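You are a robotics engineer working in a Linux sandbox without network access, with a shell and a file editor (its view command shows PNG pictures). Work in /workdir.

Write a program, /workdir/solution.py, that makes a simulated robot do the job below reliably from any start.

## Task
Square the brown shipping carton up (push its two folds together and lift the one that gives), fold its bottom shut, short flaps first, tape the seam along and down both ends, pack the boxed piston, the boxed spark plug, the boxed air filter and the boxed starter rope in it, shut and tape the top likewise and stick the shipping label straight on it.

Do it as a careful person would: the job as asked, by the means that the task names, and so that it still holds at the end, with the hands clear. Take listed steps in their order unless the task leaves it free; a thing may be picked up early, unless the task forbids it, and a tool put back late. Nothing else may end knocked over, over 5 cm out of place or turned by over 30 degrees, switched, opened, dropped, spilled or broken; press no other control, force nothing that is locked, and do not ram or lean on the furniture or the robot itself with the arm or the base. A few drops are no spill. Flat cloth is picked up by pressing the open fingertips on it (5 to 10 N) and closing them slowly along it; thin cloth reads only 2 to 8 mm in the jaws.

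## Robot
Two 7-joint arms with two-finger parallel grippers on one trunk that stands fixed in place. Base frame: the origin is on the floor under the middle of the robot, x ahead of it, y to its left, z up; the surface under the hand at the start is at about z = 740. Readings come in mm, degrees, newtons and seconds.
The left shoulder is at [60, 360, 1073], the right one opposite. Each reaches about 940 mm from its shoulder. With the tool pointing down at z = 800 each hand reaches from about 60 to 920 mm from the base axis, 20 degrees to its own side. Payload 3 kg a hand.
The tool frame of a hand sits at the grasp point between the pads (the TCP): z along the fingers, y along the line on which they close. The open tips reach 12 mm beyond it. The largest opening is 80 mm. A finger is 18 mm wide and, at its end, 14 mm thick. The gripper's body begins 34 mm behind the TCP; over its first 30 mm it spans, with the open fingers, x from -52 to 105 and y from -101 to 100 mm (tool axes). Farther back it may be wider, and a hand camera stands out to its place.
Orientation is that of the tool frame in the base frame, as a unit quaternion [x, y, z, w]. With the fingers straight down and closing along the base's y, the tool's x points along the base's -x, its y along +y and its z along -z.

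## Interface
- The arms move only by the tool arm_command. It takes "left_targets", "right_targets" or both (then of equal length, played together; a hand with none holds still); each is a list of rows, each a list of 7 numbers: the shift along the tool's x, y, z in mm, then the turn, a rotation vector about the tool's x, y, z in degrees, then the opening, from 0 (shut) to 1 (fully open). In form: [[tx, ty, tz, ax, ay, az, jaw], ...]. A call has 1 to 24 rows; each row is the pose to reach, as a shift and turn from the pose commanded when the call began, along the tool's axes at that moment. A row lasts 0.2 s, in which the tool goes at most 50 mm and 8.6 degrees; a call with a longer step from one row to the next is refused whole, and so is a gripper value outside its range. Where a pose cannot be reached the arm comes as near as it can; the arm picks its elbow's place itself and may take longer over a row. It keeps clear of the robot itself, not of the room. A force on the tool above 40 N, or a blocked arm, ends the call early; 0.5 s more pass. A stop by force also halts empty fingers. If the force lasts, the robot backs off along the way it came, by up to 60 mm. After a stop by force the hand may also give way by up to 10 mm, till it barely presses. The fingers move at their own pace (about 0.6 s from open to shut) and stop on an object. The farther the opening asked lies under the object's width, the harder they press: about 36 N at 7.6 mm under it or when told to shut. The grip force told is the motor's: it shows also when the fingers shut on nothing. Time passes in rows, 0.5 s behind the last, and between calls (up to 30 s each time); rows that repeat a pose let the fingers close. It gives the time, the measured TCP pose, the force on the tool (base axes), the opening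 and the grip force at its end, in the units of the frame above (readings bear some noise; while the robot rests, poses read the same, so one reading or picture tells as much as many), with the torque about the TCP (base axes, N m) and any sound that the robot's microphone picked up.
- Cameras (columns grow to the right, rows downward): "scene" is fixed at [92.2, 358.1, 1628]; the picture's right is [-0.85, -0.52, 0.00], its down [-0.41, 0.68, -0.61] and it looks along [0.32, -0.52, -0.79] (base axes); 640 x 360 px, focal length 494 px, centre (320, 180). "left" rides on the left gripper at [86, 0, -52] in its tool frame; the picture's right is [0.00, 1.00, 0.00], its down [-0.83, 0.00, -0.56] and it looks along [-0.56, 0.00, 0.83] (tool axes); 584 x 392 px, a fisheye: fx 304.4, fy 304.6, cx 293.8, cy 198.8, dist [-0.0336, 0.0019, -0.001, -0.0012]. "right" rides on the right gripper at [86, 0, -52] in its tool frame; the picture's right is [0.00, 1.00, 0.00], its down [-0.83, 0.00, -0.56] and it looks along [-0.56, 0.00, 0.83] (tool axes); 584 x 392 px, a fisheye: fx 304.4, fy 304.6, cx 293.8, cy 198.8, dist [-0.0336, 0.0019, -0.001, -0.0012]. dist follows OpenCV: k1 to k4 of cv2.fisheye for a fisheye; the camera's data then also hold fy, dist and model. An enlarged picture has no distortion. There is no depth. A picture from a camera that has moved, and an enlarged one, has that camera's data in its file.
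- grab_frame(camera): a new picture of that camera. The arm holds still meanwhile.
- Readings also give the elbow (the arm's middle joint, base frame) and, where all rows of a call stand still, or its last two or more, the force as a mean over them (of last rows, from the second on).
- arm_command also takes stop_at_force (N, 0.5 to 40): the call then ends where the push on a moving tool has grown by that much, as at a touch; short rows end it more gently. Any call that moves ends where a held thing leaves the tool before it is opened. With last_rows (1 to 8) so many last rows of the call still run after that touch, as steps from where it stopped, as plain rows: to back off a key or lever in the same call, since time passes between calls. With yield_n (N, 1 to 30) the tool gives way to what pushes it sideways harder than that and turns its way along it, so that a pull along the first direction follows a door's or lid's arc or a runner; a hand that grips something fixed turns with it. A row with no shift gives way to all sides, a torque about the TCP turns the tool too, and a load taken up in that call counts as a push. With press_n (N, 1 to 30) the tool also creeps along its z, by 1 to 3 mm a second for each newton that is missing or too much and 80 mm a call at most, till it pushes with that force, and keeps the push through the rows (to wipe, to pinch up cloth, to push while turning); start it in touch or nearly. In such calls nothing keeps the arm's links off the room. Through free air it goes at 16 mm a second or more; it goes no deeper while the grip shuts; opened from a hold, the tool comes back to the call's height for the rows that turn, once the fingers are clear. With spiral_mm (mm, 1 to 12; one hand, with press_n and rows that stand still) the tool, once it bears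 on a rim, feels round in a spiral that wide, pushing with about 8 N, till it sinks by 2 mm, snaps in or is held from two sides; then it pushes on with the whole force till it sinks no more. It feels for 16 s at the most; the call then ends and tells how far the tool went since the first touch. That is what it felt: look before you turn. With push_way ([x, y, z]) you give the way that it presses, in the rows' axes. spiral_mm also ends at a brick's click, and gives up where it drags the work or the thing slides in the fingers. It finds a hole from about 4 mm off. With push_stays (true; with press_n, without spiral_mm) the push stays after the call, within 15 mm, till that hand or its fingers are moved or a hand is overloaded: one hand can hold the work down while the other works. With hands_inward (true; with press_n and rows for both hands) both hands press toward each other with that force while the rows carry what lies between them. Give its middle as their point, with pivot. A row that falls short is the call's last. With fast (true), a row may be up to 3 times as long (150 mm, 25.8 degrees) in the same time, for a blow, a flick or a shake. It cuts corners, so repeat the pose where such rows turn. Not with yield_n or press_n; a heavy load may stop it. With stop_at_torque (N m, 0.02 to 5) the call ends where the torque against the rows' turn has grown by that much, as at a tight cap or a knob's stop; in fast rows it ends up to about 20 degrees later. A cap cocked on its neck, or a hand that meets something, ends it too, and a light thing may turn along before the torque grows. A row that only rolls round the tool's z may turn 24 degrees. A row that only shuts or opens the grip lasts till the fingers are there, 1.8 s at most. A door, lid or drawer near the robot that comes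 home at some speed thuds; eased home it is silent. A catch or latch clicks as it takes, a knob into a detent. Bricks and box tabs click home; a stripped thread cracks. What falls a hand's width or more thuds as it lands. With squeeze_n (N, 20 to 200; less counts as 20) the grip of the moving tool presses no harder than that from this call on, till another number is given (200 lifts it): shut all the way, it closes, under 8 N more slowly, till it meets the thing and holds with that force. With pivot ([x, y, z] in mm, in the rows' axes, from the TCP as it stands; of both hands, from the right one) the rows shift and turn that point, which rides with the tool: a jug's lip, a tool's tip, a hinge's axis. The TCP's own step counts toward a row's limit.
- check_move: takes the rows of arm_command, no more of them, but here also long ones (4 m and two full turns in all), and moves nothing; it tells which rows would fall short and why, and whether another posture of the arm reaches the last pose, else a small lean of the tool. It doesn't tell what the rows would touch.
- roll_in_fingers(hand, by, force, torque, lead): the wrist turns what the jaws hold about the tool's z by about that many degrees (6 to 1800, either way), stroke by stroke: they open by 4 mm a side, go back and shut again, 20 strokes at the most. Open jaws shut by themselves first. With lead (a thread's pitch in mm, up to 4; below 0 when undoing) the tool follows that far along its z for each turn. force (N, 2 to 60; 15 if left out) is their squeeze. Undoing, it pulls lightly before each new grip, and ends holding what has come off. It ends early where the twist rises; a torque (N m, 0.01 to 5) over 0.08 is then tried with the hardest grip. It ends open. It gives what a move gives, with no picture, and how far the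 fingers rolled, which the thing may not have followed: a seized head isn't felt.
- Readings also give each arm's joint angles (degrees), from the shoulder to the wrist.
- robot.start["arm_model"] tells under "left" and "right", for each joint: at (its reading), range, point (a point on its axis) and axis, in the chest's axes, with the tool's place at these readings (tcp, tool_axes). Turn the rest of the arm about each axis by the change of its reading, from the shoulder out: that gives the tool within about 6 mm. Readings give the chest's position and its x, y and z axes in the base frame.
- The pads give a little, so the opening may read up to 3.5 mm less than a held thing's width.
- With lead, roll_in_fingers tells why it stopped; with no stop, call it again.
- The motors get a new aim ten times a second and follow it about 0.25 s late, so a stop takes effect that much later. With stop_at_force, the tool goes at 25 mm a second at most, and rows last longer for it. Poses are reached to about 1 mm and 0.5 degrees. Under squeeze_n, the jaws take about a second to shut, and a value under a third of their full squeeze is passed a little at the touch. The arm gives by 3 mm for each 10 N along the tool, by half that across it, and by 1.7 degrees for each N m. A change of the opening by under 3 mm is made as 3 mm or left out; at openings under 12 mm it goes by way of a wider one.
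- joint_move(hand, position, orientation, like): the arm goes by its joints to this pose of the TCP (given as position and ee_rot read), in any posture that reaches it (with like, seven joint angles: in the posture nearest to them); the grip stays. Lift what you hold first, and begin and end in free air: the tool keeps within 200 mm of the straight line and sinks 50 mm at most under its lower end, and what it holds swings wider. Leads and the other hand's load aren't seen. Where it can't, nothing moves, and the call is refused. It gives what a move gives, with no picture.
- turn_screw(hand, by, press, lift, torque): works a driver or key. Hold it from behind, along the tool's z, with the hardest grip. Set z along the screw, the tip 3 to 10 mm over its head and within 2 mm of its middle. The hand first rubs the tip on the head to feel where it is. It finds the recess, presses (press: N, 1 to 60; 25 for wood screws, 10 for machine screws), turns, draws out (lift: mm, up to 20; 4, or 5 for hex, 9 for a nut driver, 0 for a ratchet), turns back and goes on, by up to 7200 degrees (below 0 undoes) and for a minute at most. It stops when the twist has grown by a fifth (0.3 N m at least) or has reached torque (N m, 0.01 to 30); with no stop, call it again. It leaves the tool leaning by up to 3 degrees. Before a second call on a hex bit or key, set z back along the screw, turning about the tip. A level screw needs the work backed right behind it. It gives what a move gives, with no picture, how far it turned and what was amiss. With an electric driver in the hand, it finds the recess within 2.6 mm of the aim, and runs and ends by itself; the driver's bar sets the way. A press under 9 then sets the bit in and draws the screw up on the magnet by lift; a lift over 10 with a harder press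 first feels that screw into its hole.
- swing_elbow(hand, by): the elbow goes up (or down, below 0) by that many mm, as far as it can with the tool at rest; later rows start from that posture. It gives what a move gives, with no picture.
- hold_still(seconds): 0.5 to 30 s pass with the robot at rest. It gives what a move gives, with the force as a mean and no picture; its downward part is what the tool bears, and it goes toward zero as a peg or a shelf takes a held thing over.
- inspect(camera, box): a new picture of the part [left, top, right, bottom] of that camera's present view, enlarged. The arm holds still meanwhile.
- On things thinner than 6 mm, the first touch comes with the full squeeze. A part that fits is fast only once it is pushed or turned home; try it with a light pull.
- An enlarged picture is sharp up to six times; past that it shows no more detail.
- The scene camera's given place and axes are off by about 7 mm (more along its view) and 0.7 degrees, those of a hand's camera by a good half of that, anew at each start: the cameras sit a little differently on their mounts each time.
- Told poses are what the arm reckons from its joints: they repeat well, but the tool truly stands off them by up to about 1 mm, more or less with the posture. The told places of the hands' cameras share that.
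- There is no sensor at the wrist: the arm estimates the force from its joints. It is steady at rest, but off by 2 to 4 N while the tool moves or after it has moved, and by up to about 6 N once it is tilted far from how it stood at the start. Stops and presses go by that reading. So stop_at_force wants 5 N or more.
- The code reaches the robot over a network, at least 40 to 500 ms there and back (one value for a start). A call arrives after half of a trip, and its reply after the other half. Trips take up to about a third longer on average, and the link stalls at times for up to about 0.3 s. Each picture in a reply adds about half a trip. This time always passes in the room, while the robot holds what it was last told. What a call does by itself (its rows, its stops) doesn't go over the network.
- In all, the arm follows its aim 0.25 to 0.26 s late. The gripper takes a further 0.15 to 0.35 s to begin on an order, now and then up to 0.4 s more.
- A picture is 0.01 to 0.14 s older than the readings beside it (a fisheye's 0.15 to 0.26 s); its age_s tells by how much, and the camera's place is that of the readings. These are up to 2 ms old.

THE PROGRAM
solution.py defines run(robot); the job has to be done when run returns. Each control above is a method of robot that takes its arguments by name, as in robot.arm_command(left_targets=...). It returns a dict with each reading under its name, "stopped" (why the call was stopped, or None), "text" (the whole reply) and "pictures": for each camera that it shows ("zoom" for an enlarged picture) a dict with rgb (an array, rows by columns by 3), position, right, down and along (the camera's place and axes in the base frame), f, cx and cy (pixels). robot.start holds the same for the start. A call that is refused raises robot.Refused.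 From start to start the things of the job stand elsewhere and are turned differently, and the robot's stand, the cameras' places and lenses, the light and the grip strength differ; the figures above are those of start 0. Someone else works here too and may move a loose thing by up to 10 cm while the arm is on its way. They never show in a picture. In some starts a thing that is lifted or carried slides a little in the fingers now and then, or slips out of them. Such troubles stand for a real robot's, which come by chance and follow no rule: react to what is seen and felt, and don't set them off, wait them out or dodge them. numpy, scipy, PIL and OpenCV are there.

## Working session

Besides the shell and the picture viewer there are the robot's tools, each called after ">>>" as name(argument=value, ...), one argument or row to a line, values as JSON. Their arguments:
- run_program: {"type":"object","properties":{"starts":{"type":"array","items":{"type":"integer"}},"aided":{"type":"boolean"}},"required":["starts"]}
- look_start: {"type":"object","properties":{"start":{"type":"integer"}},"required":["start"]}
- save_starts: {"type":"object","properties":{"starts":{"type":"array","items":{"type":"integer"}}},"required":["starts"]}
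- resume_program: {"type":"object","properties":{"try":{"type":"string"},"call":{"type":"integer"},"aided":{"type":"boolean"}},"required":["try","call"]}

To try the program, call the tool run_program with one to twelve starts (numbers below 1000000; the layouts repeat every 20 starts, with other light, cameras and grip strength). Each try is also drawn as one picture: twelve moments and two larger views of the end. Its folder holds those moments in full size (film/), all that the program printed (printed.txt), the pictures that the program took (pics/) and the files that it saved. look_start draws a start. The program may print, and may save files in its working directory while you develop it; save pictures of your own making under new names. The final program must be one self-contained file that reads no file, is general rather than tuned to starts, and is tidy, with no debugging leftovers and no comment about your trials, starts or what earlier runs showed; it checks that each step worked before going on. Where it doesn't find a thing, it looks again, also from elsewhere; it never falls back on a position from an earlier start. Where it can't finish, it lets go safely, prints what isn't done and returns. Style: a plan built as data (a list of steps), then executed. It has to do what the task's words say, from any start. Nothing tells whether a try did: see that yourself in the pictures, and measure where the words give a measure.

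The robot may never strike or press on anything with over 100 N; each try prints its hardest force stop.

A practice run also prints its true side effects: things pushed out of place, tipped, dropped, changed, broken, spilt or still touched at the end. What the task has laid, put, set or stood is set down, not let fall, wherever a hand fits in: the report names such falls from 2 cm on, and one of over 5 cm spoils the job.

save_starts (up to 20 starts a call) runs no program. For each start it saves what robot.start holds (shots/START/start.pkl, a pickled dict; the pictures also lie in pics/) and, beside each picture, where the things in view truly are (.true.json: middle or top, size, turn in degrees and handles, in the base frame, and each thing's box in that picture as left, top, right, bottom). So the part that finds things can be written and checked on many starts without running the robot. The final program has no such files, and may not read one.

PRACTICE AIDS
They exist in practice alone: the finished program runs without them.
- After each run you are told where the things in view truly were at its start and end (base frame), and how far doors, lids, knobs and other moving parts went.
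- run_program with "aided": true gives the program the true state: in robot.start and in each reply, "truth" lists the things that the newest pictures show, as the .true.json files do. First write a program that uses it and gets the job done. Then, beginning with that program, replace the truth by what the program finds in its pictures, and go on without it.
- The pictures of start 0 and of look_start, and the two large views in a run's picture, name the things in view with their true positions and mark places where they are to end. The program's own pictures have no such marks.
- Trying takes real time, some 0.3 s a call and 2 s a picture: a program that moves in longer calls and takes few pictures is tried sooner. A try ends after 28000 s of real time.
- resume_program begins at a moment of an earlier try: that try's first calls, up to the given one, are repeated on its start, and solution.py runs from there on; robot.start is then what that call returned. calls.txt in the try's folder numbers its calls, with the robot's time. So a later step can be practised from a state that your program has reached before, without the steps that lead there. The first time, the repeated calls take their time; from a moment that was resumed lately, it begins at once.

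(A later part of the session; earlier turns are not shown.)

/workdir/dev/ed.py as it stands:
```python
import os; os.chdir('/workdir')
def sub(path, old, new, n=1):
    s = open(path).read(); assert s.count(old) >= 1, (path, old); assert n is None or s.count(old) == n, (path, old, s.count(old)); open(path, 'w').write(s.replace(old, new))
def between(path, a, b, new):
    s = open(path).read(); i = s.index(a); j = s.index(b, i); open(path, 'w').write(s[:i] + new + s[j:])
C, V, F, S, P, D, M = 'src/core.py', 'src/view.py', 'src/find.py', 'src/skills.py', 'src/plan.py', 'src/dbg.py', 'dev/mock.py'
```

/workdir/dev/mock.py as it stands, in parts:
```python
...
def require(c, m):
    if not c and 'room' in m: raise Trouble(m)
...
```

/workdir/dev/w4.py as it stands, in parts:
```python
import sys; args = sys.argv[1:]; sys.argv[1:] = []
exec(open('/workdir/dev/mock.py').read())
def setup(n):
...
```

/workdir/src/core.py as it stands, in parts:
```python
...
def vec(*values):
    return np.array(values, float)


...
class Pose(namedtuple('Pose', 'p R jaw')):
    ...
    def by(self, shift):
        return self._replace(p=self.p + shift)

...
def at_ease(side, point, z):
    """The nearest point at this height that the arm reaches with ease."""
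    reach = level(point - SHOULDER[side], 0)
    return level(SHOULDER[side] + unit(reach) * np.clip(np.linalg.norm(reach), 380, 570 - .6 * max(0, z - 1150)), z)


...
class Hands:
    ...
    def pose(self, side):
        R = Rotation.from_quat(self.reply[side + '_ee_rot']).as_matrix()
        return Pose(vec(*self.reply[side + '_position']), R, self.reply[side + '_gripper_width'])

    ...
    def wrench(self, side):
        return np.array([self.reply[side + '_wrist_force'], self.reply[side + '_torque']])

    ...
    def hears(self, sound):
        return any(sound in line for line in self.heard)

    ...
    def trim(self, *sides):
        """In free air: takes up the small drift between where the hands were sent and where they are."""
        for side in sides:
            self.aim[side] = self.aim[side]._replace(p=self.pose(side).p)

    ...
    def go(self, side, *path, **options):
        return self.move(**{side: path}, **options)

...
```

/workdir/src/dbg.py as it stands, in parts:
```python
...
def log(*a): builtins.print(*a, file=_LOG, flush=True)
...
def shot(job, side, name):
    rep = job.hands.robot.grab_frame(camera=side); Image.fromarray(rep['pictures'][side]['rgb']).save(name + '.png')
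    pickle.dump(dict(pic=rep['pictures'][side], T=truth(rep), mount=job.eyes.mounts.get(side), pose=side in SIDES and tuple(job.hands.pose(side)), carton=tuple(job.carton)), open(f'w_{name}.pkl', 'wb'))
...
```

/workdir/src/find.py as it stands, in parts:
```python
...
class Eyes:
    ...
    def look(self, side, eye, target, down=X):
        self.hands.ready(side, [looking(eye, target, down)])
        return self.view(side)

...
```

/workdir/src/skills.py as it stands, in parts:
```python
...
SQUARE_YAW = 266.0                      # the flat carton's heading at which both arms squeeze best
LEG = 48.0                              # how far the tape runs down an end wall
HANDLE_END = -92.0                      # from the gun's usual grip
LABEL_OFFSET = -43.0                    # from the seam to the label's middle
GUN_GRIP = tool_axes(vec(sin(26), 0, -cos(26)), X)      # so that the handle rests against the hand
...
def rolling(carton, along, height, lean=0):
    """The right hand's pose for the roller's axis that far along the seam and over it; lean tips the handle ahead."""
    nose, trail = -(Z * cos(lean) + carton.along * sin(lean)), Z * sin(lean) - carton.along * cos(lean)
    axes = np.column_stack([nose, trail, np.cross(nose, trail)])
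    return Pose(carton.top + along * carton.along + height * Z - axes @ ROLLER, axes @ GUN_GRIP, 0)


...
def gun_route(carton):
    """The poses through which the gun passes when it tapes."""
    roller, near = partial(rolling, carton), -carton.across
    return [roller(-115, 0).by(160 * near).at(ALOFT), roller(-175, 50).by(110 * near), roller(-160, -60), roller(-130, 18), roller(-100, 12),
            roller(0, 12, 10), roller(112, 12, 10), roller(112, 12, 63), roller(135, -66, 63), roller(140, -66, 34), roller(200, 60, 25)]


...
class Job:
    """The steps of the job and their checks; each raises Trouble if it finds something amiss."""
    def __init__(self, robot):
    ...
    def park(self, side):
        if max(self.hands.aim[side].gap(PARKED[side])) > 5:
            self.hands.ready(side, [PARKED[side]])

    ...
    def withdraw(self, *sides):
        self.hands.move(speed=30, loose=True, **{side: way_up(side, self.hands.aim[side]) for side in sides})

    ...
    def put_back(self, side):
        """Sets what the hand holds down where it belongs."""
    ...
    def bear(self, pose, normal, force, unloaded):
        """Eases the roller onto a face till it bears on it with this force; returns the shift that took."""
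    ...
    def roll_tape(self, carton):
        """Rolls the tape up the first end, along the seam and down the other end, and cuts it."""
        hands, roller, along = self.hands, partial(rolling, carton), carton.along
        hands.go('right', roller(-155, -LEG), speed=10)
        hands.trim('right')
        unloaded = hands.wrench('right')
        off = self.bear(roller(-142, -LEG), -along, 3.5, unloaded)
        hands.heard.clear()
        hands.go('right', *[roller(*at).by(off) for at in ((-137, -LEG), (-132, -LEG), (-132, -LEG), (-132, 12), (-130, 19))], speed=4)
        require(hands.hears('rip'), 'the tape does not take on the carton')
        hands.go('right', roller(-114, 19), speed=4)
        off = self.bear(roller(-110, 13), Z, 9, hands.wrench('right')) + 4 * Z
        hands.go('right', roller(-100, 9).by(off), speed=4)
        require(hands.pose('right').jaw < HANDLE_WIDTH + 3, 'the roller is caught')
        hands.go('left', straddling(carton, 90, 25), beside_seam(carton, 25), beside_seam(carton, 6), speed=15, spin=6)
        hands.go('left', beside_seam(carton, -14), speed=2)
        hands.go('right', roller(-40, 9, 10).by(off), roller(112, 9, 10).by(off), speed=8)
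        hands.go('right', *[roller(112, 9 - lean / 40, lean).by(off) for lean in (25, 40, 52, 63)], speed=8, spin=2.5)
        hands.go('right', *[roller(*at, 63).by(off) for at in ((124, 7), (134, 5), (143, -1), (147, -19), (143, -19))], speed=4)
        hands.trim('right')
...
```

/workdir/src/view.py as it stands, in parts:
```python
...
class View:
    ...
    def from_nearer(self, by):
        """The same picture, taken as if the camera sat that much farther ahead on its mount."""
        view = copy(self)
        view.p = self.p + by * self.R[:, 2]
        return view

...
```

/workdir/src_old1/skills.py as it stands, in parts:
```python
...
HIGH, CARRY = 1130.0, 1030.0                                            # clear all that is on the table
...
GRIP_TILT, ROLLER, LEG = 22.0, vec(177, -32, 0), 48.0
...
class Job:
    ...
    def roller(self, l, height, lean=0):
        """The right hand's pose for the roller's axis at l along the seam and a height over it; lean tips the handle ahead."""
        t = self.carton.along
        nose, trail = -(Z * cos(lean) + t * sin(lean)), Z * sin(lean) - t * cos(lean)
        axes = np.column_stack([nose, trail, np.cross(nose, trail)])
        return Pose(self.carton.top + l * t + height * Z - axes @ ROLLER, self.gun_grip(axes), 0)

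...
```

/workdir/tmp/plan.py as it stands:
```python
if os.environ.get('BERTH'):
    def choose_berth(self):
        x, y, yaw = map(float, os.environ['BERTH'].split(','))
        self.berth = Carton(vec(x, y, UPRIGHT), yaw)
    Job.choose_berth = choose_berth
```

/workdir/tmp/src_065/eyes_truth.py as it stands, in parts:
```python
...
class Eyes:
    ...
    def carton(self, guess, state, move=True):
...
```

```bash
cd /workdir; cat dev/mock.py; cat dev/mall
```

```text
"""usage: python3 dev/mock.py layouts... ; kinematic dry run of the plan in tmp/plan.py"""
import sys, os, pickle, json, glob, builtins, traceback, time
os.chdir('/workdir/tmp')
for f in ('core', 'view', 'find', 'skills', 'plan'): exec(open(f'/workdir/src/{f}.py').read())
np.set_printoptions(precision=0, suppress=True, linewidth=200)
V = os.environ.get('V')
def log(*a):
    if V: print(*a)
def layout(s):
    T = {}
    for f in glob.glob(f'/workdir/shots/{s}/pics/*.true.json'):
        d = json.load(open(f)); d = d['things'] if isinstance(d, dict) else d
        for t in d: T[t['name']] = t
    extra = json.load(open('/workdir/dev/extra.json')).get(str(s), {})
    T.update(extra); return T
def boxpts(x0, x1, y0, y1, z0, z1, n=(3, 3, 3)): return [(x, y, z) for x in np.linspace(x0, x1, n[0]) for y in np.linspace(y0, y1, n[1]) for z in np.linspace(z0, z1, n[2])]
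BODY = np.array(boxpts(-20, 20, -100, 100, -36, -100, (2, 11, 3)) + boxpts(-52, -28, -16, 16, -46, -82, (2, 2, 2)) + [(x, y, z) for y in (-13, 13) for x, z in ((78, -48), (95, -59), (115, -72), (105, -90))])
def mock_points(jaw): return np.vstack([BODY] + [boxpts(-8.7, 8.7, s * jaw / 2, s * (jaw / 2 + 13.5), 12.4, -20, (2, 2, 2)) for s in (-1, 1)])
class Robot:
    class Refused(Exception): pass
    def __init__(s, n):
        s.start = pickle.load(open(f'/workdir/shots/{n}/start.pkl', 'rb')); s.T = layout(n)
        s.arms = {k: Arm(s.start, k) for k in SIDES}; s.Q = {k: vec(*s.start[k + '_joint angles']) for k in SIDES}
        s.aim = {k: s.pose(k) for k in SIDES}; s.t = 0; s.reset(); s.calls = 0; s.jaw = {k: 80 for k in SIDES}
    def reset(s): s.worst = {'left': 99, 'right': 99, 'apart': 999, 'leaf': 999, 'obj': (999, '')}; s.jm = 0
    def pose(s, k):
        p, R, *_ = s.arms[k].forward(s.Q[k][None]); return Pose(p[0], R[0], 80)
    def reply(s, stopped=None, text='heard: snap'):
        r = dict(stopped=stopped, text=text, time=s.t); s.calls += 1
        for k in SIDES:
            q = s.pose(k); r[k + '_position'] = q.p; r[k + '_ee_rot'] = Rotation.from_matrix(q.R).as_quat(); r[k + '_gripper_width'] = s.jaw[k]
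            r[k + '_wrist_force'] = vec(0, 0, 0); r[k + '_joint angles'] = s.Q[k]; r[k + '_finger_force'] = 0; r[k + '_torque'] = vec(0, 0, 0)
        return r
    def check(s):
        B = {k: s.hands.arms[k].balls(s.Q[k][None])[0] for k in SIDES}
        for k in SIDES:
            s.worst[k] = min(s.worst[k], s.hands.arms[k].comfort(s.Q[k][None], None)[0])
            c = B[k][:, :3]; r = B[k][:, 3]; d = s.leaf.distances(c) - r
            if V == '2' and d.min() < min(0, s.worst['leaf']): print(k, d.argmin(), c[d.argmin()], s.Q[k])
            s.worst['leaf'] = min(s.worst['leaf'], d.min())
            q = s.pose(k); P = q.p + mock_points(s.jaw[k]) @ q.R.T
            for name, box in s.boxes.items():
                if any(w in s.step for w in ((['tape the'] if 'gun' in name else ['label'] if name in ('label', 'feeder') else [name]))): continue
                d = abs((P - box.c) @ box.axes) - box.size / 2; d = np.linalg.norm(np.maximum(d, 0), axis=1) + np.minimum(d.max(1), 0)
                e = abs((c[14:19] - box.c) @ box.axes) - box.size / 2; e = np.linalg.norm(np.maximum(e, 0), axis=1) - r[14:19]
                s.worst['obj'] = min(s.worst['obj'], (min(d.min(), e.min()), k[0] + ':' + name))
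        s.worst['apart'] = min(s.worst['apart'], (cdist(B['left'][:, :3], B['right'][:, :3]) - B['right'][:, 3] - B['left'][:, 3:]).min())
    def arm_command(s, **kw):
        rows = {k: kw[k + '_targets'] for k in SIDES if k + '_targets' in kw}; st = dict(s.aim); n = len(next(iter(rows.values()))); assert n <= 24
        for i in range(n):
            for k, rr in rows.items():
                row = np.array(rr[i]); q = Pose(st[k].p + st[k].R @ row[:3], st[k].R @ Rotation.from_rotvec(row[3:6], degrees=True).as_matrix(), 80)
                g = s.aim[k].gap(q); assert kw.get('fast') or (g[0] <= 50.01 and g[1] <= 8.61), g
                s.aim[k] = q; s.jaw[k] = row[6] * 80 or 22
                for _ in range(3): s.Q[k] = np.clip(s.arms[k].step(s.Q[k][None], q)[0][0], s.arms[k].low, s.arms[k].high)
                if max(s.pose(k).gap(q)) > 2: s.aim[k] = s.pose(k); return s.reply(None, 'out of reach')
            s.check(); s.t += .2
        s.t += .9
        return s.reply('as much as was asked' if 'stop_at_force' in kw else None)
    def joint_move(s, hand, position, orientation, like):
        q = Pose(vec(*position), Rotation.from_quat(orientation).as_matrix(), 80); Q = vec(*like)
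        for _ in range(5): Q = s.arms[hand].step(Q[None], q)[0][0]
        Q0 = s.Q[hand]; keep = dict(s.worst)
        for k in np.linspace(0, 1, 9):
            s.Q[hand] = Q0 + k * (Q - Q0); s.check()
        s.worst.update({k: keep[k] for k in SIDES}); s.worst[hand] = min(s.worst[hand], min(s.hands.arms[hand].room(s.hands.arms[hand].balls((Q0 + k * (Q - Q0))[None]))[0] for k in np.linspace(0, 1, 9)))
        if s.hands.arms[hand].load: LOADED.append(int(abs(Q - Q0).max()))
        s.aim[hand] = q; s.jm += 1; s.t += 3.5; log('    jm', hand, Q); return s.reply()
    def hold_still(s, seconds): s.t += seconds; return s.reply()
NAMES = ['q1','q2','q3','q4','q5','q6','q7','sing','elbz','wall','wristz','mast','other']
def parts(arm, q, other=None):
    Q = q[None]; B = arm.balls(Q); centres, radii = B[..., :3], B[0, :, 3]; elbow, wrist = centres[:, 5:7].mean(1), centres[:, 14:16]
    m = [*np.minimum(np.minimum(Q - arm.low, arm.high - Q)[0], [99, 99, 99, 1.5 * (174 + 11 * min(0, sin(q[4])) * abs(sin(q[2])) - q[3]), 99, 99, 99]), q[5] - 3, (elbow[0, 2] - 1020) / 4, arm.room(B)[0], (wrist[..., 2].min() - 820) / 2, (np.hypot(centres[..., 0], centres[..., 1]) - radii - 60).min() / 3,
         99 if other is None else (cdist(centres[0], other[:, :3]) - radii[:, None] - other[:, 3]).min() / 2]
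    return f'{NAMES[int(np.argmin(m))]}={min(m):.0f}'
_bp = Arm.best_posture
def best_posture(self, path, now, others=None, like=None):
    tr, m = _bp(self, path, now, others, like); others = others or [None] * len(path)
    self.why = 'first pose unreachable' if tr is None else f'{m:.0f}: ' + ' '.join(parts(self, q, o) + ('' if max(Pose(*[a[0] for a in self.forward(q[None])[:2]], 0).gap(p)) < 2 else '(FAR)') for q, o, p in zip(tr, others, path)) + f' q0={tr[0]}'
    if V and m < 8: print('      ', self.why)
    return tr, m
Arm.best_posture = best_posture

ROBOT = [None]; LOADED = []
def thing(name):
    t = ROBOT[0].T[name]
    if name == 'red tape gun': return Thing(vec(*t['centre']) + turn(Z, t['yaw']) @ vec(-37.1, -16.9, 0), t['yaw'], vec(0, 0, 0))
    return Thing(vec(*t['centre']), t['yaw'], vec(*t['size']))
class View:
    picture = None
    def __init__(s, *a): pass
def view(self, side): self.views[side] = View(); return self.views[side]
Eyes.view = view
calibrate = lambda views: np.zeros(3)
find_table_edge = lambda views: ROBOT[0].edge
def find_tube(views, guess, reach):
    if reach > 200: c = ROBOT[0].T['brown shipping carton']; return Carton(level(vec(*c['centre']) + 85 * heading(c['yaw']), TABLE + 5), c['yaw'] % 360, -88)
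    return guess._replace(c=level(guess.c, TABLE + BOARD + 85 * cos(guess.skew)))
def find_carton(views, guess, reach): return guess._replace(flaps=(90, 90, 44, 44)[:len(guess.flaps)])
find_shut_carton = lambda views, guess, reach: guess
find_gun = lambda views, guess, reach: thing('red tape gun')
find_box = lambda name, views, guess, reach: thing('boxed ' + name) if reach > 60 else guess
taped_share = shows_inside = lambda *a: 1
find_label = lambda views, guess, reach: guess if guess.c[2] > 830 else thing('shipping label')._replace(size=LABEL)
find_leaflet = lambda views, guess, reach: ROBOT[0].leaf
def require(c, m):
    if not c and 'room' in m: raise Trouble(m)
def check_square(self): self.carton = self.carton._replace(skew=0); self.see_carton(find_tube)
def bear(self, pose, normal, force, unloaded):
    off = -normal * (3 if abs(normal[2]) < .5 else 0)
    self.hands.go('right', pose.by(off)); return off
Job.bear = bear
DRAGS, _dc = [], Job.draw_clear
def draw_clear(self, *a): DRAGS.append(1); _dc(self, *a)
Job.draw_clear = draw_clear
if os.path.exists('/workdir/tmp/plan.py'): exec(open('/workdir/tmp/plan.py').read())
def dry(n):
    robot = ROBOT[0] = Robot(n); robot.edge = robot.T['red tape gun']['centre'][0] - 214; lf = json.load(open(f'/workdir/tmp/leaf{n}.json')); robot.leaf = Thing(vec(*lf[:3]), lf[3], LEAFLET, -27)
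    job = Job(robot); robot.hands = job.hands; out = []; t0 = time.process_time()
    g, lab = thing('red tape gun'), thing('shipping label')
    robot.boxes = B = {k: thing('boxed ' + k) for k in BOXES}; B['label'] = lab.part(*PARTS['label'][0]); B['feeder'] = lab.part(*PARTS['label'][1])
    B['gunA'] = g.part(vec(-52, 0, 0), vec(130, 22, 28)); B.update({f'gunB{k}': g.part(HUB, vec(106, 28, 52))._replace(yaw=30 * k) for k in range(6)}); B['gunC'] = g.part(vec(177, -32, 0), vec(24, 24, 52))
    for step in PLAN[int(os.environ.get('A', 0)):int(os.environ.get('B', 99))]:
        robot.reset(); bad = ''; name = robot.step = step.name; c0 = job.carton
        try: step.action(job); (check_square if 'square' in name else step.check)(job)
        except Trouble as e: bad = ' !!' + str(e) + ' @' + ','.join(f.name for f in traceback.extract_tb(e.__traceback__)[2:]) + ('\n      ' + job.hands.arms[str(e).split()[1]].why if 'posture' in str(e) else '')
        if 'square' in name and not bad: out.append(f'{c0.c[:2]}{c0.yaw:.0f}>{(job.carton.c - 45 * job.carton.along - c0.c)[:2]}{job.carton.yaw:.0f}')
        if LOADED: out.append(f'L{LOADED}'); LOADED.clear()
        if 'upright' in name and not bad: out.append(f'berth{job.berth.c[:2]}')
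        if 'pack' in name: B.pop(name[9:]); out += ['DRAG ' + name[9:]] * len(DRAGS); DRAGS.clear()
        short = ''.join(w[:3] for w in name.split() if w not in ('the', 'flap', 'fold', 'carton'))
        w = robot.worst; msg = f"{short}[l{w['left']:.0f} r{w['right']:.0f} a{w['apart']:.0f} f{w['leaf']:.0f} {w['obj'][1]}{w['obj'][0]:.0f} j{robot.jm}]{bad}"
        if V or bad or min(w['left'], w['right']) < 2.5 or w['apart'] < 2 or w['leaf'] < 5 or w['obj'][0] < 6: out.append(msg)
        log(msg)
        if bad: break
    print(n, f'e{robot.edge:.0f} t{robot.t:.0f} c{robot.calls} cpu{time.process_time() - t0:.0f}', *([] if V else out), flush=True)
for n in map(int, sys.argv[1:]): dry(n)
#!/bin/bash
cd /workdir; export OMP_NUM_THREADS=1 OPENBLAS_NUM_THREADS=1
(python3 dev/mock.py 0 1 2 3 4 5 6 7 8 9 > tmp/m1 2>&1 &  python3 dev/mock.py 10 11 12 13 14 15 16 17 18 19 > tmp/m2 2>&1; wait); cat tmp/m1 tmp/m2 | cut -c1-${1:-260}
```

```bash
cd /workdir; python - <<'E'
exec(open('/workdir/dev/ed.py').read())
sub(S, "LEG = 48.0  ", "LEG = 48.0  ")
sub(S, "HANDLE_END = -92.0 ", "RAKE = -25.0                            # the gun's lean on the first wall, which lessens its leverage on the grip\nHANDLE_END = -92.0 ")
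sub(S, "roller(-160, -60), roller(-130, 18), roller(-100, 12),", "roller(-160, -60, RAKE), roller(-130, 18, RAKE), roller(-100, 12),")
between(S, "        hands.go('right', roller(-155, -LEG), speed=10)", "        off = self.bear(roller(-110, 13)", '''        hands.go('right', roller(-155, -LEG, RAKE), speed=10)
        hands.trim('right')
        off = self.bear(roller(-142, -LEG, RAKE), -along, 3.5, hands.wrench('right'))
        hands.heard.clear()
        hands.go('right', *[roller(*at, RAKE).by(off) for at in ((-137, -LEG), (-137, -LEG), (-137, -LEG), (-137, 12), (-134, 19))], speed=4)
        require(hands.hears('rip'), 'the tape does not take on the carton')
        hands.go('right', roller(-114, 19), speed=4, spin=4)
''')
M='/workdir/dev/mock.py'
sub(M, "    def __init__(s, *a): pass\n", "    def __init__(s, *a): pass\n    def from_nearer(s, by): return s\n")
sub(M, "taped_share = shows_inside", "gapes = lambda view, carton: sys._getframe(1).f_code.co_name != 'turn_upright'\ntaped_share = shows_inside")
sub(M, "ROBOT = [None]", "RAKE = float(os.environ.get('RAKE', RAKE))\nROBOT = [None]")
E
sed -n '/def roll_tape/,/def tape/p' src/skills.py | head -16; export OMP_NUM_THREADS=1; for R in 0 -25; do (RAKE=$R V=1 python3 dev/mock.py 2 3 12 2>&1 | grep -E '^tap|^[0-9]+ e|^turup' | cut -c1-200 > tmp/r$R) & done; wait; paste tmp/r0 tmp/r-25
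```

```text
    def roll_tape(self, carton):
        """Rolls the tape up the first end, along the seam and down the other end, and cuts it."""
        hands, roller, along = self.hands, partial(rolling, carton), carton.along
        hands.go('right', roller(-155, -LEG, RAKE), speed=10)
        hands.trim('right')
        off = self.bear(roller(-142, -LEG, RAKE), -along, 3.5, hands.wrench('right'))
        hands.heard.clear()
        hands.go('right', *[roller(*at, RAKE).by(off) for at in ((-137, -LEG), (-137, -LEG), (-137, -LEG), (-137, 12), (-134, 19))], speed=4)
        require(hands.hears('rip'), 'the tape does not take on the carton')
        hands.go('right', roller(-114, 19), speed=4, spin=4)
        off = self.bear(roller(-110, 13), Z, 9, hands.wrench('right')) + 4 * Z
        hands.go('right', roller(-100, 9).by(off), speed=4)
        require(hands.pose('right').jaw < HANDLE_WIDTH + 3, 'the roller is caught')
        hands.go('left', straddling(carton, 90, 25), beside_seam(carton, 25), beside_seam(carton, 6), speed=15, spin=6)
        hands.go('left', beside_seam(carton, -14), speed=2)
        hands.go('right', roller(-40, 9, 10).by(off), roller(112, 9, 10).by(off), speed=8)
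tapbot[l16 r13 a3 f94 l:feeder200 j6]	tapbot[l16 r13 a98 f82 r:feeder158 j2] !!the left arm has no posture for this @hold_shut,ready
turupr[l13 r4 a235 f110 r:gunB335 j2]	2 e230 t288 c115 cpu20
taptop[l9 r11 a3 f65 r:feeder152 j4]	tapbot[l32 r19 a346 f218 l:piston326 j1] !!the right arm has no posture for this @hold_shut,ready
2 e230 t950 c386 cpu52	3 e330 t285 c114 cpu19
tapbot[l9 r18 a4 f148 l:feeder207 j4]	tapbot[l19 r28 a344 f235 l:spark plug365 j1] !!the right arm has no posture for this @hold_shut,ready
turupr[l25 r4 a240 f128 r:gunB546 j3]	12 e380 t280 c111 cpu21
taptop[l6 r18 a4 f95 r:feeder206 j4]	
3 e330 t974 c398 cpu59	
tapbot[l13 r21 a3 f129 l:label209 j5]	
turupr[l29 r5 a240 f154 l:label48 j3]	
taptop[l4 r21 a3 f129 r:feeder154 j4]	
12 e380 t974 c396 cpu63	
```

```bash
cd /workdir; export OMP_NUM_THREADS=1; for R in -25 -15; do (RAKE=$R B=8 V=1 python3 dev/mock.py 2 3 12 2>&1 | grep -E -A1 '^tap' | cut -c1-250 > tmp/r$R) & done; wait; cat tmp/r-25 tmp/r-15
```

```text
tapbot[l16 r13 a98 f82 r:feeder158 j2] !!the left arm has no posture for this @hold_shut,ready
      -36: other=1 other=-31 other=-19 other=15 mast=15 other=4 q0=[ 56.  -4.  16. 129.   7.  30. -11.]
--
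tapbot[l32 r19 a346 f218 l:piston326 j1] !!the right arm has no posture for this @hold_shut,ready
      -476: q2=52 q2=44 q4=12(FAR) q4=12(FAR) q4=-32 q4=-57 q4=-67 q4=-79 q4=-78 q4=-79 q4=-71 q0=[-40.  47.  95.  93.  17.  95. -91.]
--
tapbot[l19 r28 a344 f235 l:spark plug365 j1] !!the right arm has no posture for this @hold_shut,ready
      -555: other=58 q4=68 q4=18(FAR) q4=18(FAR) q4=-27 q4=-55 q4=-66 q4=-80 q4=-80 q4=-79 q4=-72 q0=[  17.   14.    8.   84.   55.  116. -113.]
tapbot[l16 r13 a1 f94 r:feeder188 j6]
2 e230 t392 c153 cpu31
--
tapbot[l32 r19 a346 f218 l:piston326 j1] !!the right arm has no posture for this @hold_shut,ready
      -161: q2=55 q2=46 q4=6(FAR) q2=31 q2=44 q2=50 q2=52 q2=24 q2=22 q2=37 q2=44 q0=[-41.  44.  94.  93.  20.  96. -93.]
--
tapbot[l19 r28 a344 f235 l:spark plug365 j1] !!the right arm has no posture for this @hold_shut,ready
      -411: mast=49 mast=44 q4=33(FAR) q4=34(FAR) q6=40 q7=44 q7=34 q7=-27 q7=-39 q7=-2 q7=12 q0=[  67.   21.  -55.   82.   69.  128. -119.]
```

```bash
cd /workdir; for s in 403 419; do echo $s; grep -E 'roll_tape\+(3|8) |heard: rip|taped|== (7|18) ' runs/068_start$s/log.txt | grep -B1 -E 'roll_tape\+8|taped|==' | sed -E 's/\| l [^|]*//; s/\| q.*//' | cut -c1-140 | grep -v '^--'; done; awk '/== 7 /,/hold_shut/' runs/068_start403/log.txt | grep grasp | sed -E 's/\| q.*//' | cut -c1-150
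```

```text
403
== 7 tape the bottom [316s] #137 real 310
   > #168 heard: rip
  . #168 roll_tape+8 | r z1126 d[ 0.2 -0.6 -0.8] F[ 1.8 -3.4 -1.5] w22.1 g20 T[-27. -60.  -1.] 
   > #184 heard: rip
   v20 taped 1.0
   v21 taped 1.0
   v22 taped 0.0
   @ ['check_taped', 'require']
   > #249 heard: rip, rip, rip
  . #249 roll_tape+8 | r z1126 d[ 0.1 -0.4 -0.1] F[ 1.  -4.9 -1.5] w22.1 g21 T[-16. -65. -13.] 
   > #268 heard: rip
   v26 taped 1.0
   v27 taped 1.0
   v28 taped 1.0
== 18 tape the top [1126s] #492 real 1123
   > #523 heard: rip
  . #523 roll_tape+8 | r z1043 d[-0.2 -0.4  0.2] F[ 0.4 -4.3 -0.9] w22.1 g20 T[-23. -68. -10.] 
   > #540 heard: rip
   v51 taped 1.0
   v52 taped 1.0
   v53 taped 0.0
   @ ['check_taped', 'require']
   > #600 heard: rip
  . #600 roll_tape+8 | r z1043 d[ 0.4 -0.1  0.2] F[ 0.7 -5.7 -1. ] w22.1 g20 T[-21. -73. -15.] 
   > #618 heard: rip
   v57 taped 1.0
   v58 taped 1.0
   v59 taped 0.0
   @ ['check_taped', 'require']
   > #677 heard: rip
  . #677 roll_tape+8 | r z1042 d[-0.1 -1.  -0.7] F[ 1.6 -4.9 -1.2] w22.1 g20 T[-22. -66.  -6.] 
   > #696 heard: rip
   v63 taped 1.0
   v64 taped 1.0
   v65 taped 0.0
   @ ['check_taped', 'require']
419
== 7 tape the bottom [286s] #135 real 301
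   > #166 heard: rip
  . #166 roll_tape+8 | r z1126 d[ 0.2 -0.6 -0.4] F[-1.9  0.8 -7.2] w21.8 g21 T[ 14.  40. -22.] 
   > #183 heard: rip
   v20 taped 1.0
   v21 taped 1.0
   v22 taped 0.0
   @ ['check_taped', 'require']
   > #248 heard: rip
  . #248 roll_tape+8 | r z1128 d[ 0.2 -0.6  1.2] F[-0.6  2.2 -5.4] w21.8 g21 T[-30.   3. -18.] 
   > #269 heard: rip
   v26 taped 1.0
   v27 taped 1.0
   v28 taped 0.0
   @ ['check_taped', 'require']
   > #336 heard: rip, rip
  . #336 roll_tape+8 | r z1127 d[-1.1 -0.2  0.6] F[-2.7  0.1 -8.4] w21.8 g21 T[ 20.  29. -36.] 
   > #354 heard: rip
   v32 taped 1.0
   v33 taped 1.0
   v34 taped 1.0
== 18 tape the top [1275s] #614 real 1392
   > #645 heard: rip, rip, rip
  . #645 roll_tape+8 | r z1042 d[ 0.2  0.1 -0.9] F[-2.5  2.5 -8.3] w21.8 g21 T[ 26.  14. -26.] 
   > #663 heard: rip
   v61 taped 1.0
   v62 taped 1.0
   v63 taped 1.0
  . #146 grasp+3 | r z839 d[-0.2  0.5 -0.1] F[-1.1  0.6  1.7] w45.6 
  . #149 grasp+7 | r z804 d[-0.   0.2 -0.2] F[-0.9  1.1  2.4] w45.6 
  . #150 grasp+8 | r z769 d[ 0.6 -0.5 -0.3] F[-1.1  0.4  1.5] w45.6 
  . #151 grasp+10 | r z769 d[ 0.5 -0.7 -0.2] F[-1.4  1.2  1.4] w22.1 g20 T[-19.  21.  -5.] 
  . #152 grasp+12 | r z804 d[ 0.1 -0.8 -0.1] F[-1.4  0.3 -3.7] w22.1 g20 T[-21.  22. -13.] 
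  . #153 grasp+14 | r z1271 d[-0.4 -0.2  0.6] F[-0.1 -0.8 -4.7] w22.1 g20 T[-12.  26. -14.] 
```

```bash
cd /workdir; sed -i 's/^RAKE = -25.0 /RAKE = 8.0   /' src/skills.py; cat > tmp/x_wall.py <<'E'
def push(self, pose, normal, unloaded):
    arm = pose.R @ GUN_GRIP.T @ ROLLER / 1000; weights = vec(1, 18)[:, None]
    wrenches = np.array([(weights * [axis, np.cross(arm, axis)]).ravel() for axis in np.eye(3)]).T
    return normal @ np.linalg.lstsq(wrenches, (weights * (self.hands.wrench('right') - unloaded)).ravel())[0]
def roll_tape(self, carton):
    hands, roller, along = self.hands, partial(rolling, carton), carton.along
    for lean, deep in [(0, 10), (8, 5), (0, 10), (8, 5), (13, 5), (8, 10), (0, 5), (13, 5), (8, 5), (0, 10)]:
        hands.go('right', roller(-160, -LEG, lean), speed=10)
        hands.trim('right'); unloaded = hands.wrench('right')
        off = self.bear(roller(-142, -LEG, lean), -along, 3.2, unloaded); hands.heard.clear(); a = -142 + deep
        hands.go('right', *[roller(*at, lean).by(off) for at in ((a, -LEG), (a, -LEG), (a, -LEG), (a, -4))], speed=4)
        log('   AT', lean, deep, f'off {off @ along:.1f} f={push(self, hands.aim["right"], -along, unloaded):.1f} jaw {hands.pose("right").jaw}', hands.heard, (hands.wrench('right')[1] - unloaded[1]) @ carton.across * 100 // 1)
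        hands.go('right', roller(-160, -4, lean), speed=10)
    raise SystemExit
Job.roll_tape = roll_tape
E
src/mk 068_start403 7 -l 7 -x tmp/x_wall.py
```

```text
resume 068_start403 137
ok 1776 lines
```

>>> resume_program(
  try="068_start403",
  call=137,
)

```text
start 403: the program ran to its end; ended at 517 s after 107 calls; force stops 0; side effects: parcel back bottom is still touched; parcel front bottom is still touched; parcel gun is still touched; picture: runs/071_start403/film.png
truly, at the start (base frame, mm): brown shipping carton middle [505.0, -54.0, 742.0], turned -82.0 degrees; boxed piston middle [410.0, 161.0, 768.0], turned -121.0 degrees; brown shipping carton inside top [461.0, -61.0, 828.0], turned -82.0 degrees; boxed spark plug middle [431.0, 283.0, 753.0], turned 68.0 degrees; boxed air filter middle [534.0, 198.0, 757.0], turned -176.0 degrees; boxed starter rope middle [553.0, 120.0, 755.0], turned 91.0 degrees; shipping label middle [633.0, 238.0, 815.0], turned -87.0 degrees; brown shipping carton back wall middle [530.0, -223.0, 752.0], turned to 178.0 degrees (shut 90.0, open 0.0); brown shipping carton back top flap middle [623.0, -209.0, 752.0], turned to 0.0 degrees (shut 90.0, open 0.0); brown shipping carton back bottom flap middle [437.0, -236.0, 752.0], turned to 0.0 degrees (shut 90.0, open 0.0); label feeder middle [659.0, 240.0, 777.0], turned -87.0 degrees; brown shipping carton left wall middle [500.0, -20.0, 749.0], turned to 2.0 degrees (shut 90.0, open 0.0); brown shipping carton front top flap middle [598.0, -41.0, 742.0], turned to 0.0 degrees (shut 90.0, open 0.0); brown shipping carton front bottom flap middle [413.0, -68.0, 742.0], turned to 0.0 degrees (shut 90.0, open 0.0); brown shipping carton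 left top flap middle [589.0, -7.0, 749.0], turned to 0.0 degrees (shut 90.0, open 0.0); brown shipping carton left bottom flap middle [411.0, -33.0, 749.0], turned to 0.0 degrees (shut 90.0, open 0.0)
truly, at the end (base frame, mm): brown shipping carton middle [411.0, -158.0, 876.0], turned -114.0 degrees; boxed piston middle [410.0, 161.0, 768.0], turned -121.0 degrees; brown shipping carton inside top [491.0, -193.0, 921.0], turned -114.0 degrees; boxed spark plug middle [431.0, 283.0, 753.0], turned 68.0 degrees; boxed air filter middle [534.0, 198.0, 757.0], turned -176.0 degrees; boxed starter rope middle [553.0, 120.0, 755.0], turned 91.0 degrees; shipping label middle [633.0, 238.0, 815.0], turned -87.0 degrees; brown shipping carton right bottom flap middle [459.0, -268.0, 923.0], turned to 90.1 degrees (shut 90.0, open 0.0); red tape gun middle [572.0, -4.0, 1057.0], turned -31.0 degrees; brown shipping carton back bottom flap middle [528.0, -216.0, 927.0], turned to 90.3 degrees (shut 90.0, open 0.0); brown shipping carton front bottom flap middle [451.0, -175.0, 927.0], turned to 90.3 degrees (shut 90.0, open 0.0); brown shipping carton back wall middle [568.0, -234.0, 876.0], turned to 92.2 degrees (shut 90.0, open 0.0); brown shipping carton left bottom flap middle [520.0, -123.0, 923.0], turned to 90.0 degrees (shut 90.0, open 0.0); brown shipping carton front top flap middle [411.0, -158.0, 783.0], turned to 0.2 degrees (shut 90.0, open 0.0); brown shipping carton left wall middle [538.0, -84.0, 876.0], turned to 87.8 degrees (shut 90.0, open 0.0); brown shipping carton left top flap middle [538.0, -84.0, 787.0], turned to -0.0 degrees (shut 90.0, open 0.0)
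truly, parts that move: brown shipping carton back wall turns from 90 (shut) to 0 (open) degrees: 178 at the start, 92.1 to 178 on the way, 92.2 at the end; brown shipping carton back top flap turns from 90 (shut) to 0 (open) degrees: 0 at the start, 0 to 2.2 on the way, 1.7 at the end; brown shipping carton back bottom flap turns from 90 (shut) to 0 (open) degrees: 0 at the start, 0 to 90.3 on the way, 90.3 at the end; brown shipping carton left wall turns from 90 (shut) to 0 (open) degrees: 2 at the start, 2 to 87.9 on the way, 87.8 at the end; brown shipping carton front top flap turns from 90 (shut) to 0 (open) degrees: 0 at the start, 0 to 1.2 on the way, 0.2 at the end; brown shipping carton front bottom flap turns from 90 (shut) to 0 (open) degrees: 0 at the start, 0 to 90.3 on the way, 90.3 at the end; brown shipping carton left top flap turns from 90 (shut) to 0 (open) degrees: 0 at the start, 0 to 0 on the way, -0 at the end; brown shipping carton left bottom flap turns from 90 (shut) to 0 (open) degrees: 0 at the start, 0 to 90 on the way, 90 at the end
```

```bash
cd /workdir; grep -E ' AT |gun in|PRINT|STOP' runs/071*/log.txt | cut -c1-200
```

```text
   gun in hand None
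   gun in hand None
   AT 0 10 off 6.9 f=3.6 jaw 22.9 ['heard: rip'] 69.0
   AT 8 5 off 6.4 f=3.6 jaw 22.3 [] 66.0
   AT 0 10 off 8.2 f=3.0 jaw 22.9 [] 56.0
   AT 8 5 off 9.7 f=3.3 jaw 22.5 ['heard: rip'] 57.0
   AT 13 5 off 13.8 f=3.2 jaw 22.7 [] 52.0
   AT 8 10 off 8.2 f=3.6 jaw 22.7 ['heard: rip'] 60.0
   AT 0 5 off 7.9 f=3.5 jaw 22.5 [] 68.0
   AT 13 5 off 8.7 f=3.4 jaw 22.3 [] 61.0
   AT 8 5 off 10.3 f=3.4 jaw 22.3 [] 59.0
   AT 0 10 off 7.3 f=3.9 jaw 22.9 [] 80.0
```

```bash
cd /workdir; sed -i 's/^RAKE = 8.0 /RAKE = 0.0 /' src/skills.py; cat > tmp/x_wall.py <<'E'
def roll_tape(self, carton):
    hands, along = self.hands, carton.along
    for side, mode in [(-54, 'A'), (0, 'B'), (54, 'C')]:
        roller = lambda a, h: rolling(carton, a, h).by(side * carton.across)
        hands.go('right', roller(-160, -LEG), speed=10)
        hands.trim('right'); unloaded = hands.wrench('right')
        off = self.bear(roller(-142, -LEG), -along, 3.2, unloaded); hands.heard.clear()
        if mode == 'A': path, speed = [at for h in (-48, -34, -20, -6) for at in ((-142, h), (-132, h))], 5
        if mode == 'B': path, speed = [(-137, -48), (-120, 0)], 8
        if mode == 'C': path, speed = [at for h in (-48, -34, -20, -6) for at in ((-142, h), (-142, h), (-130, h), (-130, h))], 15
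        hands.go('right', *[roller(*at).by(off) for at in path], speed=speed)
        log('   AT', mode, f'off {off @ along:.1f} jaw {hands.pose("right").jaw}', hands.heard)
        hands.go('right', roller(-170, -4), speed=10)
    hands.go('right', rolling(carton, -175, 50), speed=20); self.withdraw('left'); self.park('left'); self.put_back('right'); self.park('right')
    end = carton.top - 123 * along
    self.eyes.look('left', at_ease('left', end - 250 * along, HIGH - 60), end); shot(self, 'left', 'wall')
    raise SystemExit
Job.roll_tape = roll_tape
E
src/mk 068_start403 7 -l 7 -x tmp/x_wall.py
```

```text
resume 068_start403 137
ok 1779 lines
```

>>> resume_program(
  try="068_start403",
  call=137,
)

```text
start 403: the program ran to its end; ended at 436 s after 55 calls; force stops 0; side effects: parcel gun is still touched; picture: runs/072_start403/film.png
truly, at the start (base frame, mm): brown shipping carton middle [505.0, -54.0, 742.0], turned -82.0 degrees; boxed piston middle [410.0, 161.0, 768.0], turned -121.0 degrees; brown shipping carton inside top [461.0, -61.0, 828.0], turned -82.0 degrees; boxed spark plug middle [431.0, 283.0, 753.0], turned 68.0 degrees; boxed air filter middle [534.0, 198.0, 757.0], turned -176.0 degrees; boxed starter rope middle [553.0, 120.0, 755.0], turned 91.0 degrees; shipping label middle [633.0, 238.0, 815.0], turned -87.0 degrees; brown shipping carton back wall middle [530.0, -223.0, 752.0], turned to 178.0 degrees (shut 90.0, open 0.0); brown shipping carton back top flap middle [623.0, -209.0, 752.0], turned to 0.0 degrees (shut 90.0, open 0.0); brown shipping carton back bottom flap middle [437.0, -236.0, 752.0], turned to 0.0 degrees (shut 90.0, open 0.0); label feeder middle [659.0, 240.0, 777.0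], turned -87.0 degrees; brown shipping carton left wall middle [500.0, -20.0, 749.0], turned to 2.0 degrees (shut 90.0, open 0.0); brown shipping carton front top flap middle [598.0, -41.0, 742.0], turned to 0.0 degrees (shut 90.0, open 0.0); brown shipping carton front bottom flap middle [413.0, -68.0, 742.0], turned to 0.0 degrees (shut 90.0, open 0.0); brown shipping carton left top flap middle [589.0, -7.0, 749.0], turned to 0.0 degrees (shut 90.0, open 0.0); brown shipping carton left bottom flap middle [411.0, -33.0, 749.0], turned to 0.0 degrees (shut 90.0, open 0.0)
truly, at the end (base frame, mm): brown shipping carton middle [411.0, -152.0, 876.0], turned -114.0 degrees; boxed piston middle [410.0, 161.0, 768.0], turned -121.0 degrees; brown shipping carton inside top [490.0, -187.0, 921.0], turned -114.0 degrees; boxed spark plug middle [431.0, 283.0, 753.0], turned 68.0 degrees; boxed air filter middle [534.0, 198.0, 757.0], turned -176.0 degrees; boxed starter rope middle [553.0, 120.0, 755.0], turned 91.0 degrees; shipping label middle [633.0, 238.0, 815.0], turned -87.0 degrees; red tape gun middle [579.0, 8.0, 1191.0], turned -25.0 degrees; brown shipping carton left bottom flap middle [519.0, -117.0, 924.0], turned to 89.2 degrees (shut 90.0, open 0.0); brown shipping carton front bottom flap middle [443.0, -166.0, 953.0], turned to 53.4 degrees (shut 90.0, open 0.0); brown shipping carton back bottom flap middle [535.0, -213.0, 953.0], turned to 53.4 degrees (shut 90.0, open 0.0); brown shipping carton left wall middle [538.0, -78.0, 876.0], turned to 87.7 degrees (shut 90.0, open 0.0); brown shipping carton right bottom flap middle [459.0, -262.0, 924.0], turned to 89.3 degrees (shut 90.0, open 0.0); brown shipping carton back wall middle [567.0, -227.0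, 876.0], turned to 92.3 degrees (shut 90.0, open 0.0); label feeder middle [659.0, 240.0, 777.0], turned -87.0 degrees
truly, parts that move: brown shipping carton back wall turns from 90 (shut) to 0 (open) degrees: 178 at the start, 92.1 to 178 on the way, 92.3 at the end; brown shipping carton back top flap turns from 90 (shut) to 0 (open) degrees: 0 at the start, 0 to 1.3 on the way, 1.2 at the end; brown shipping carton back bottom flap turns from 90 (shut) to 0 (open) degrees: 0 at the start, 0 to 90.3 on the way, 53.4 at the end; brown shipping carton left wall turns from 90 (shut) to 0 (open) degrees: 2 at the start, 2 to 87.9 on the way, 87.7 at the end; brown shipping carton front top flap turns from 90 (shut) to 0 (open) degrees: 0 at the start, 0 to 1.5 on the way, 1.5 at the end; brown shipping carton front bottom flap turns from 90 (shut) to 0 (open) degrees: 0 at the start, 0 to 90.3 on the way, 53.4 at the end; brown shipping carton left top flap turns from 90 (shut) to 0 (open) degrees: 0 at the start, 0 to 0 on the way, -0 at the end; brown shipping carton left bottom flap turns from 90 (shut) to 0 (open) degrees: 0 at the start, 0 to 90 on the way, 89.2 at the end
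Trying to tape the bottom: out of reach.
The right hand is hindered: out of reach.
GAVE UP tape the bottom
```

```bash
cd /workdir; grep -E ' AT |gun in|PRINT|STOP|out of' runs/072*/log.txt | cut -c1-200
```

```text
   gun in hand None
   gun in hand None
   AT A off 5.5 jaw 22.9 []
   AT B off 6.7 jaw 24.1 ['heard: rip, rip']
   AT C off 8.4 jaw 22.9 []
   > #53 right hand out of reach, approached as far as the arm can: row 4 (row 4: the arm is stretched; short by 12.0 mm and 0.0 degrees)
PRINT Trying to tape the bottom: out of reach.
   > #55 right hand out of reach, approached as far as the arm can: row 1 (row 1: the arm is stretched; short by 15.0 mm and 0.0 degrees)
PRINT The right hand is hindered: out of reach.
PRINT GAVE UP tape the bottom
```

```bash
cd /workdir; cat > tmp/x_wall.py <<'E'
def roll_tape(self, carton):
    hands, along, roller = self.hands, carton.along, partial(rolling, carton)
    ramp = lambda a, b, speed: ([(a, -48), (b, 0)], speed)
    stamps = ([at for h in (-48, -34, -20, -6) for at in ((-142, h), (-132, h))], 5)
    for path, speed in [ramp(-137, -120, 8), stamps, ramp(-137, -120, 4), ramp(-137, -126, 8), ramp(-137, -120, 14), ramp(-132, -132, 14), ramp(-137, -112, 8), ramp(-137, -126, 14), ramp(-137, -120, 8), ramp(-122, -122, 4), ramp(-122, -122, 10)]:
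        hands.go('right', roller(-160, -LEG), speed=10)
        hands.trim('right'); unloaded = hands.wrench('right')
        off = self.bear(roller(-142, -LEG), -along, 3.2, unloaded); hands.heard.clear()
        hands.go('right', *[roller(*at).by(off) for at in path], speed=speed)
        log('   AT', path[:2], speed, f'off {off @ along:.1f} jaw {hands.pose("right").jaw}', hands.heard, (hands.wrench('right')[1] - unloaded[1]) @ carton.across * 100 // 1)
        hands.go('right', roller(-165, -4), speed=10)
    raise SystemExit
Job.roll_tape = roll_tape
E
src/mk 068_start403 7 -l 7 -x tmp/x_wall.py
```

```text
resume 068_start403 137
ok 1774 lines
```

>>> resume_program(
  try="068_start403",
  call=137,
)

```text
start 403: the program ran to its end; ended at 523 s after 119 calls; force stops 0; side effects: parcel back bottom is still touched; parcel front bottom is still touched; parcel gun is still touched; picture: runs/073_start403/film.png
truly, at the start (base frame, mm): brown shipping carton middle [505.0, -54.0, 742.0], turned -82.0 degrees; boxed piston middle [410.0, 161.0, 768.0], turned -121.0 degrees; brown shipping carton inside top [461.0, -61.0, 828.0], turned -82.0 degrees; boxed spark plug middle [431.0, 283.0, 753.0], turned 68.0 degrees; boxed air filter middle [534.0, 198.0, 757.0], turned -176.0 degrees; boxed starter rope middle [553.0, 120.0, 755.0], turned 91.0 degrees; shipping label middle [633.0, 238.0, 815.0], turned -87.0 degrees; brown shipping carton back wall middle [530.0, -223.0, 752.0], turned to 178.0 degrees (shut 90.0, open 0.0); brown shipping carton back top flap middle [623.0, -209.0, 752.0], turned to 0.0 degrees (shut 90.0, open 0.0); brown shipping carton back bottom flap middle [437.0, -236.0, 752.0], turned to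 0.0 degrees (shut 90.0, open 0.0); label feeder middle [659.0, 240.0, 777.0], turned -87.0 degrees; brown shipping carton left wall middle [500.0, -20.0, 749.0], turned to 2.0 degrees (shut 90.0, open 0.0); brown shipping carton front top flap middle [598.0, -41.0, 742.0], turned to 0.0 degrees (shut 90.0, open 0.0); brown shipping carton front bottom flap middle [413.0, -68.0, 742.0], turned to 0.0 degrees (shut 90.0, open 0.0); brown shipping carton left top flap middle [589.0, -7.0, 749.0], turned to 0.0 degrees (shut 90.0, open 0.0); brown shipping carton left bottom flap middle [411.0, -33.0, 749.0], turned to 0.0 degrees (shut 90.0, open 0.0)
truly, at the end (base frame, mm): brown shipping carton middle [411.0, -157.0, 876.0], turned -114.0 degrees; boxed piston middle [410.0, 161.0, 768.0], turned -121.0 degrees; brown shipping carton inside top [490.0, -192.0, 921.0], turned -114.0 degrees; boxed spark plug middle [431.0, 283.0, 753.0], turned 68.0 degrees; boxed air filter middle [534.0, 198.0, 757.0], turned -176.0 degrees; boxed starter rope middle [553.0, 120.0, 755.0], turned 91.0 degrees; shipping label middle [633.0, 238.0, 815.0], turned -87.0 degrees; brown shipping carton right bottom flap middle [459.0, -268.0, 923.0], turned to 90.0 degrees (shut 90.0, open 0.0); red tape gun middle [580.0, -2.0, 1043.0], turned -26.0 degrees; brown shipping carton back bottom flap middle [528.0, -216.0, 927.0], turned to 90.3 degrees (shut 90.0, open 0.0); brown shipping carton front bottom flap middle [450.0, -175.0, 927.0], turned to 90.3 degrees (shut 90.0, open 0.0); brown shipping carton back wall middle [567.0, -233.0, 876.0], turned to 92.2 degrees (shut 90.0, open 0.0); brown shipping carton left bottom flap middle [519.0, -123.0, 923.0], turned to 90.0 degrees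 (shut 90.0, open 0.0); brown shipping carton front top flap middle [411.0, -158.0, 783.0], turned to 0.6 degrees (shut 90.0, open 0.0); brown shipping carton left wall middle [538.0, -84.0, 876.0], turned to 87.8 degrees (shut 90.0, open 0.0); brown shipping carton left top flap middle [538.0, -84.0, 787.0], turned to -0.0 degrees (shut 90.0, open 0.0)
truly, parts that move: brown shipping carton back wall turns from 90 (shut) to 0 (open) degrees: 178 at the start, 92.1 to 178 on the way, 92.2 at the end; brown shipping carton back top flap turns from 90 (shut) to 0 (open) degrees: 0 at the start, 0 to 1.4 on the way, 1.1 at the end; brown shipping carton back bottom flap turns from 90 (shut) to 0 (open) degrees: 0 at the start, 0 to 90.3 on the way, 90.3 at the end; brown shipping carton left wall turns from 90 (shut) to 0 (open) degrees: 2 at the start, 2 to 87.9 on the way, 87.8 at the end; brown shipping carton front top flap turns from 90 (shut) to 0 (open) degrees: 0 at the start, 0 to 1.2 on the way, 0.6 at the end; brown shipping carton front bottom flap turns from 90 (shut) to 0 (open) degrees: 0 at the start, 0 to 90.3 on the way, 90.3 at the end; brown shipping carton left top flap turns from 90 (shut) to 0 (open) degrees: 0 at the start, 0 to 0 on the way, -0 at the end; brown shipping carton left bottom flap turns from 90 (shut) to 0 (open) degrees: 0 at the start, 0 to 90 on the way, 90 at the end
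```

```bash
cd /workdir; grep -E ' AT |PRINT|STOP|out of' runs/073*/log.txt | cut -c1-200
```

```text
   AT [(-137, -48), (-120, 0)] 8 off 5.9 jaw 23.9 ['heard: rip'] 82.0
   AT [(-142, -48), (-132, -48)] 5 off 6.7 jaw 22.7 ['heard: rip, rip, rip'] 67.0
   AT [(-137, -48), (-120, 0)] 4 off 6.2 jaw 23.9 ['heard: rip'] 88.0
   AT [(-137, -48), (-126, 0)] 8 off 6.7 jaw 23.3 ['heard: rip'] 91.0
   AT [(-137, -48), (-120, 0)] 14 off 8.2 jaw 24.1 ['heard: rip'] 72.0
   AT [(-132, -48), (-132, 0)] 14 off 8.2 jaw 22.9 [] 54.0
   AT [(-137, -48), (-112, 0)] 8 off 7.9 jaw 24.8 [] 80.0
   AT [(-137, -48), (-126, 0)] 14 off 9.3 jaw 23.3 [] 65.0
   AT [(-137, -48), (-120, 0)] 8 off 8.2 jaw 23.7 [] 85.0
   AT [(-122, -48), (-122, 0)] 4 off 8.5 jaw 23.7 [] 54.0
   AT [(-122, -48), (-122, 0)] 10 off 10.2 jaw 23.9 [] 53.0
```

```bash
cd /workdir; cat > tmp/x_wall.py <<'E'
def roll_tape(self, carton):
    hands, along, roller = self.hands, carton.along, partial(rolling, carton)
    stamps = lambda a, b, speed, up=0, hs=(-48, -34, -20, -6): ([at for h in hs for at in ((a, h), (b, h + up))], speed)
    hands.go('right', roller(-160, -LEG), speed=10)
    hands.trim('right'); unloaded = hands.wrench('right')
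    off = self.bear(roller(-142, -LEG), -along, 2.5, unloaded)
    for path, speed in [stamps(-142, -132, 5), stamps(-146, -132, 5), stamps(-142, -132, 5), stamps(-146, -130, 8), stamps(-146, -130, 4), stamps(-146, -130, 5, 7), stamps(-142, -132, 2.5), stamps(-146, -132, 5), stamps(-146, -130, 16), stamps(-146, -130, 8, 7), stamps(-146, -130, 4), stamps(-142, -132, 5)]:
        hands.go('right', roller(-160, -LEG), speed=10)
        hands.heard.clear()
        hands.go('right', *[roller(*at).by(off) for at in path], speed=speed)
        log('   AT', path[:2], speed, f'off {off @ along:.1f} jaw {hands.pose("right").jaw}', hands.heard, (hands.wrench('right')[1] - unloaded[1]) @ carton.across * 100 // 1)
        hands.go('right', roller(-165, -4), speed=10)
    raise SystemExit
Job.roll_tape = roll_tape
E
src/mk 068_start403 7 -l 7 -x tmp/x_wall.py
```

```text
resume 068_start403 137
ok 1775 lines
```

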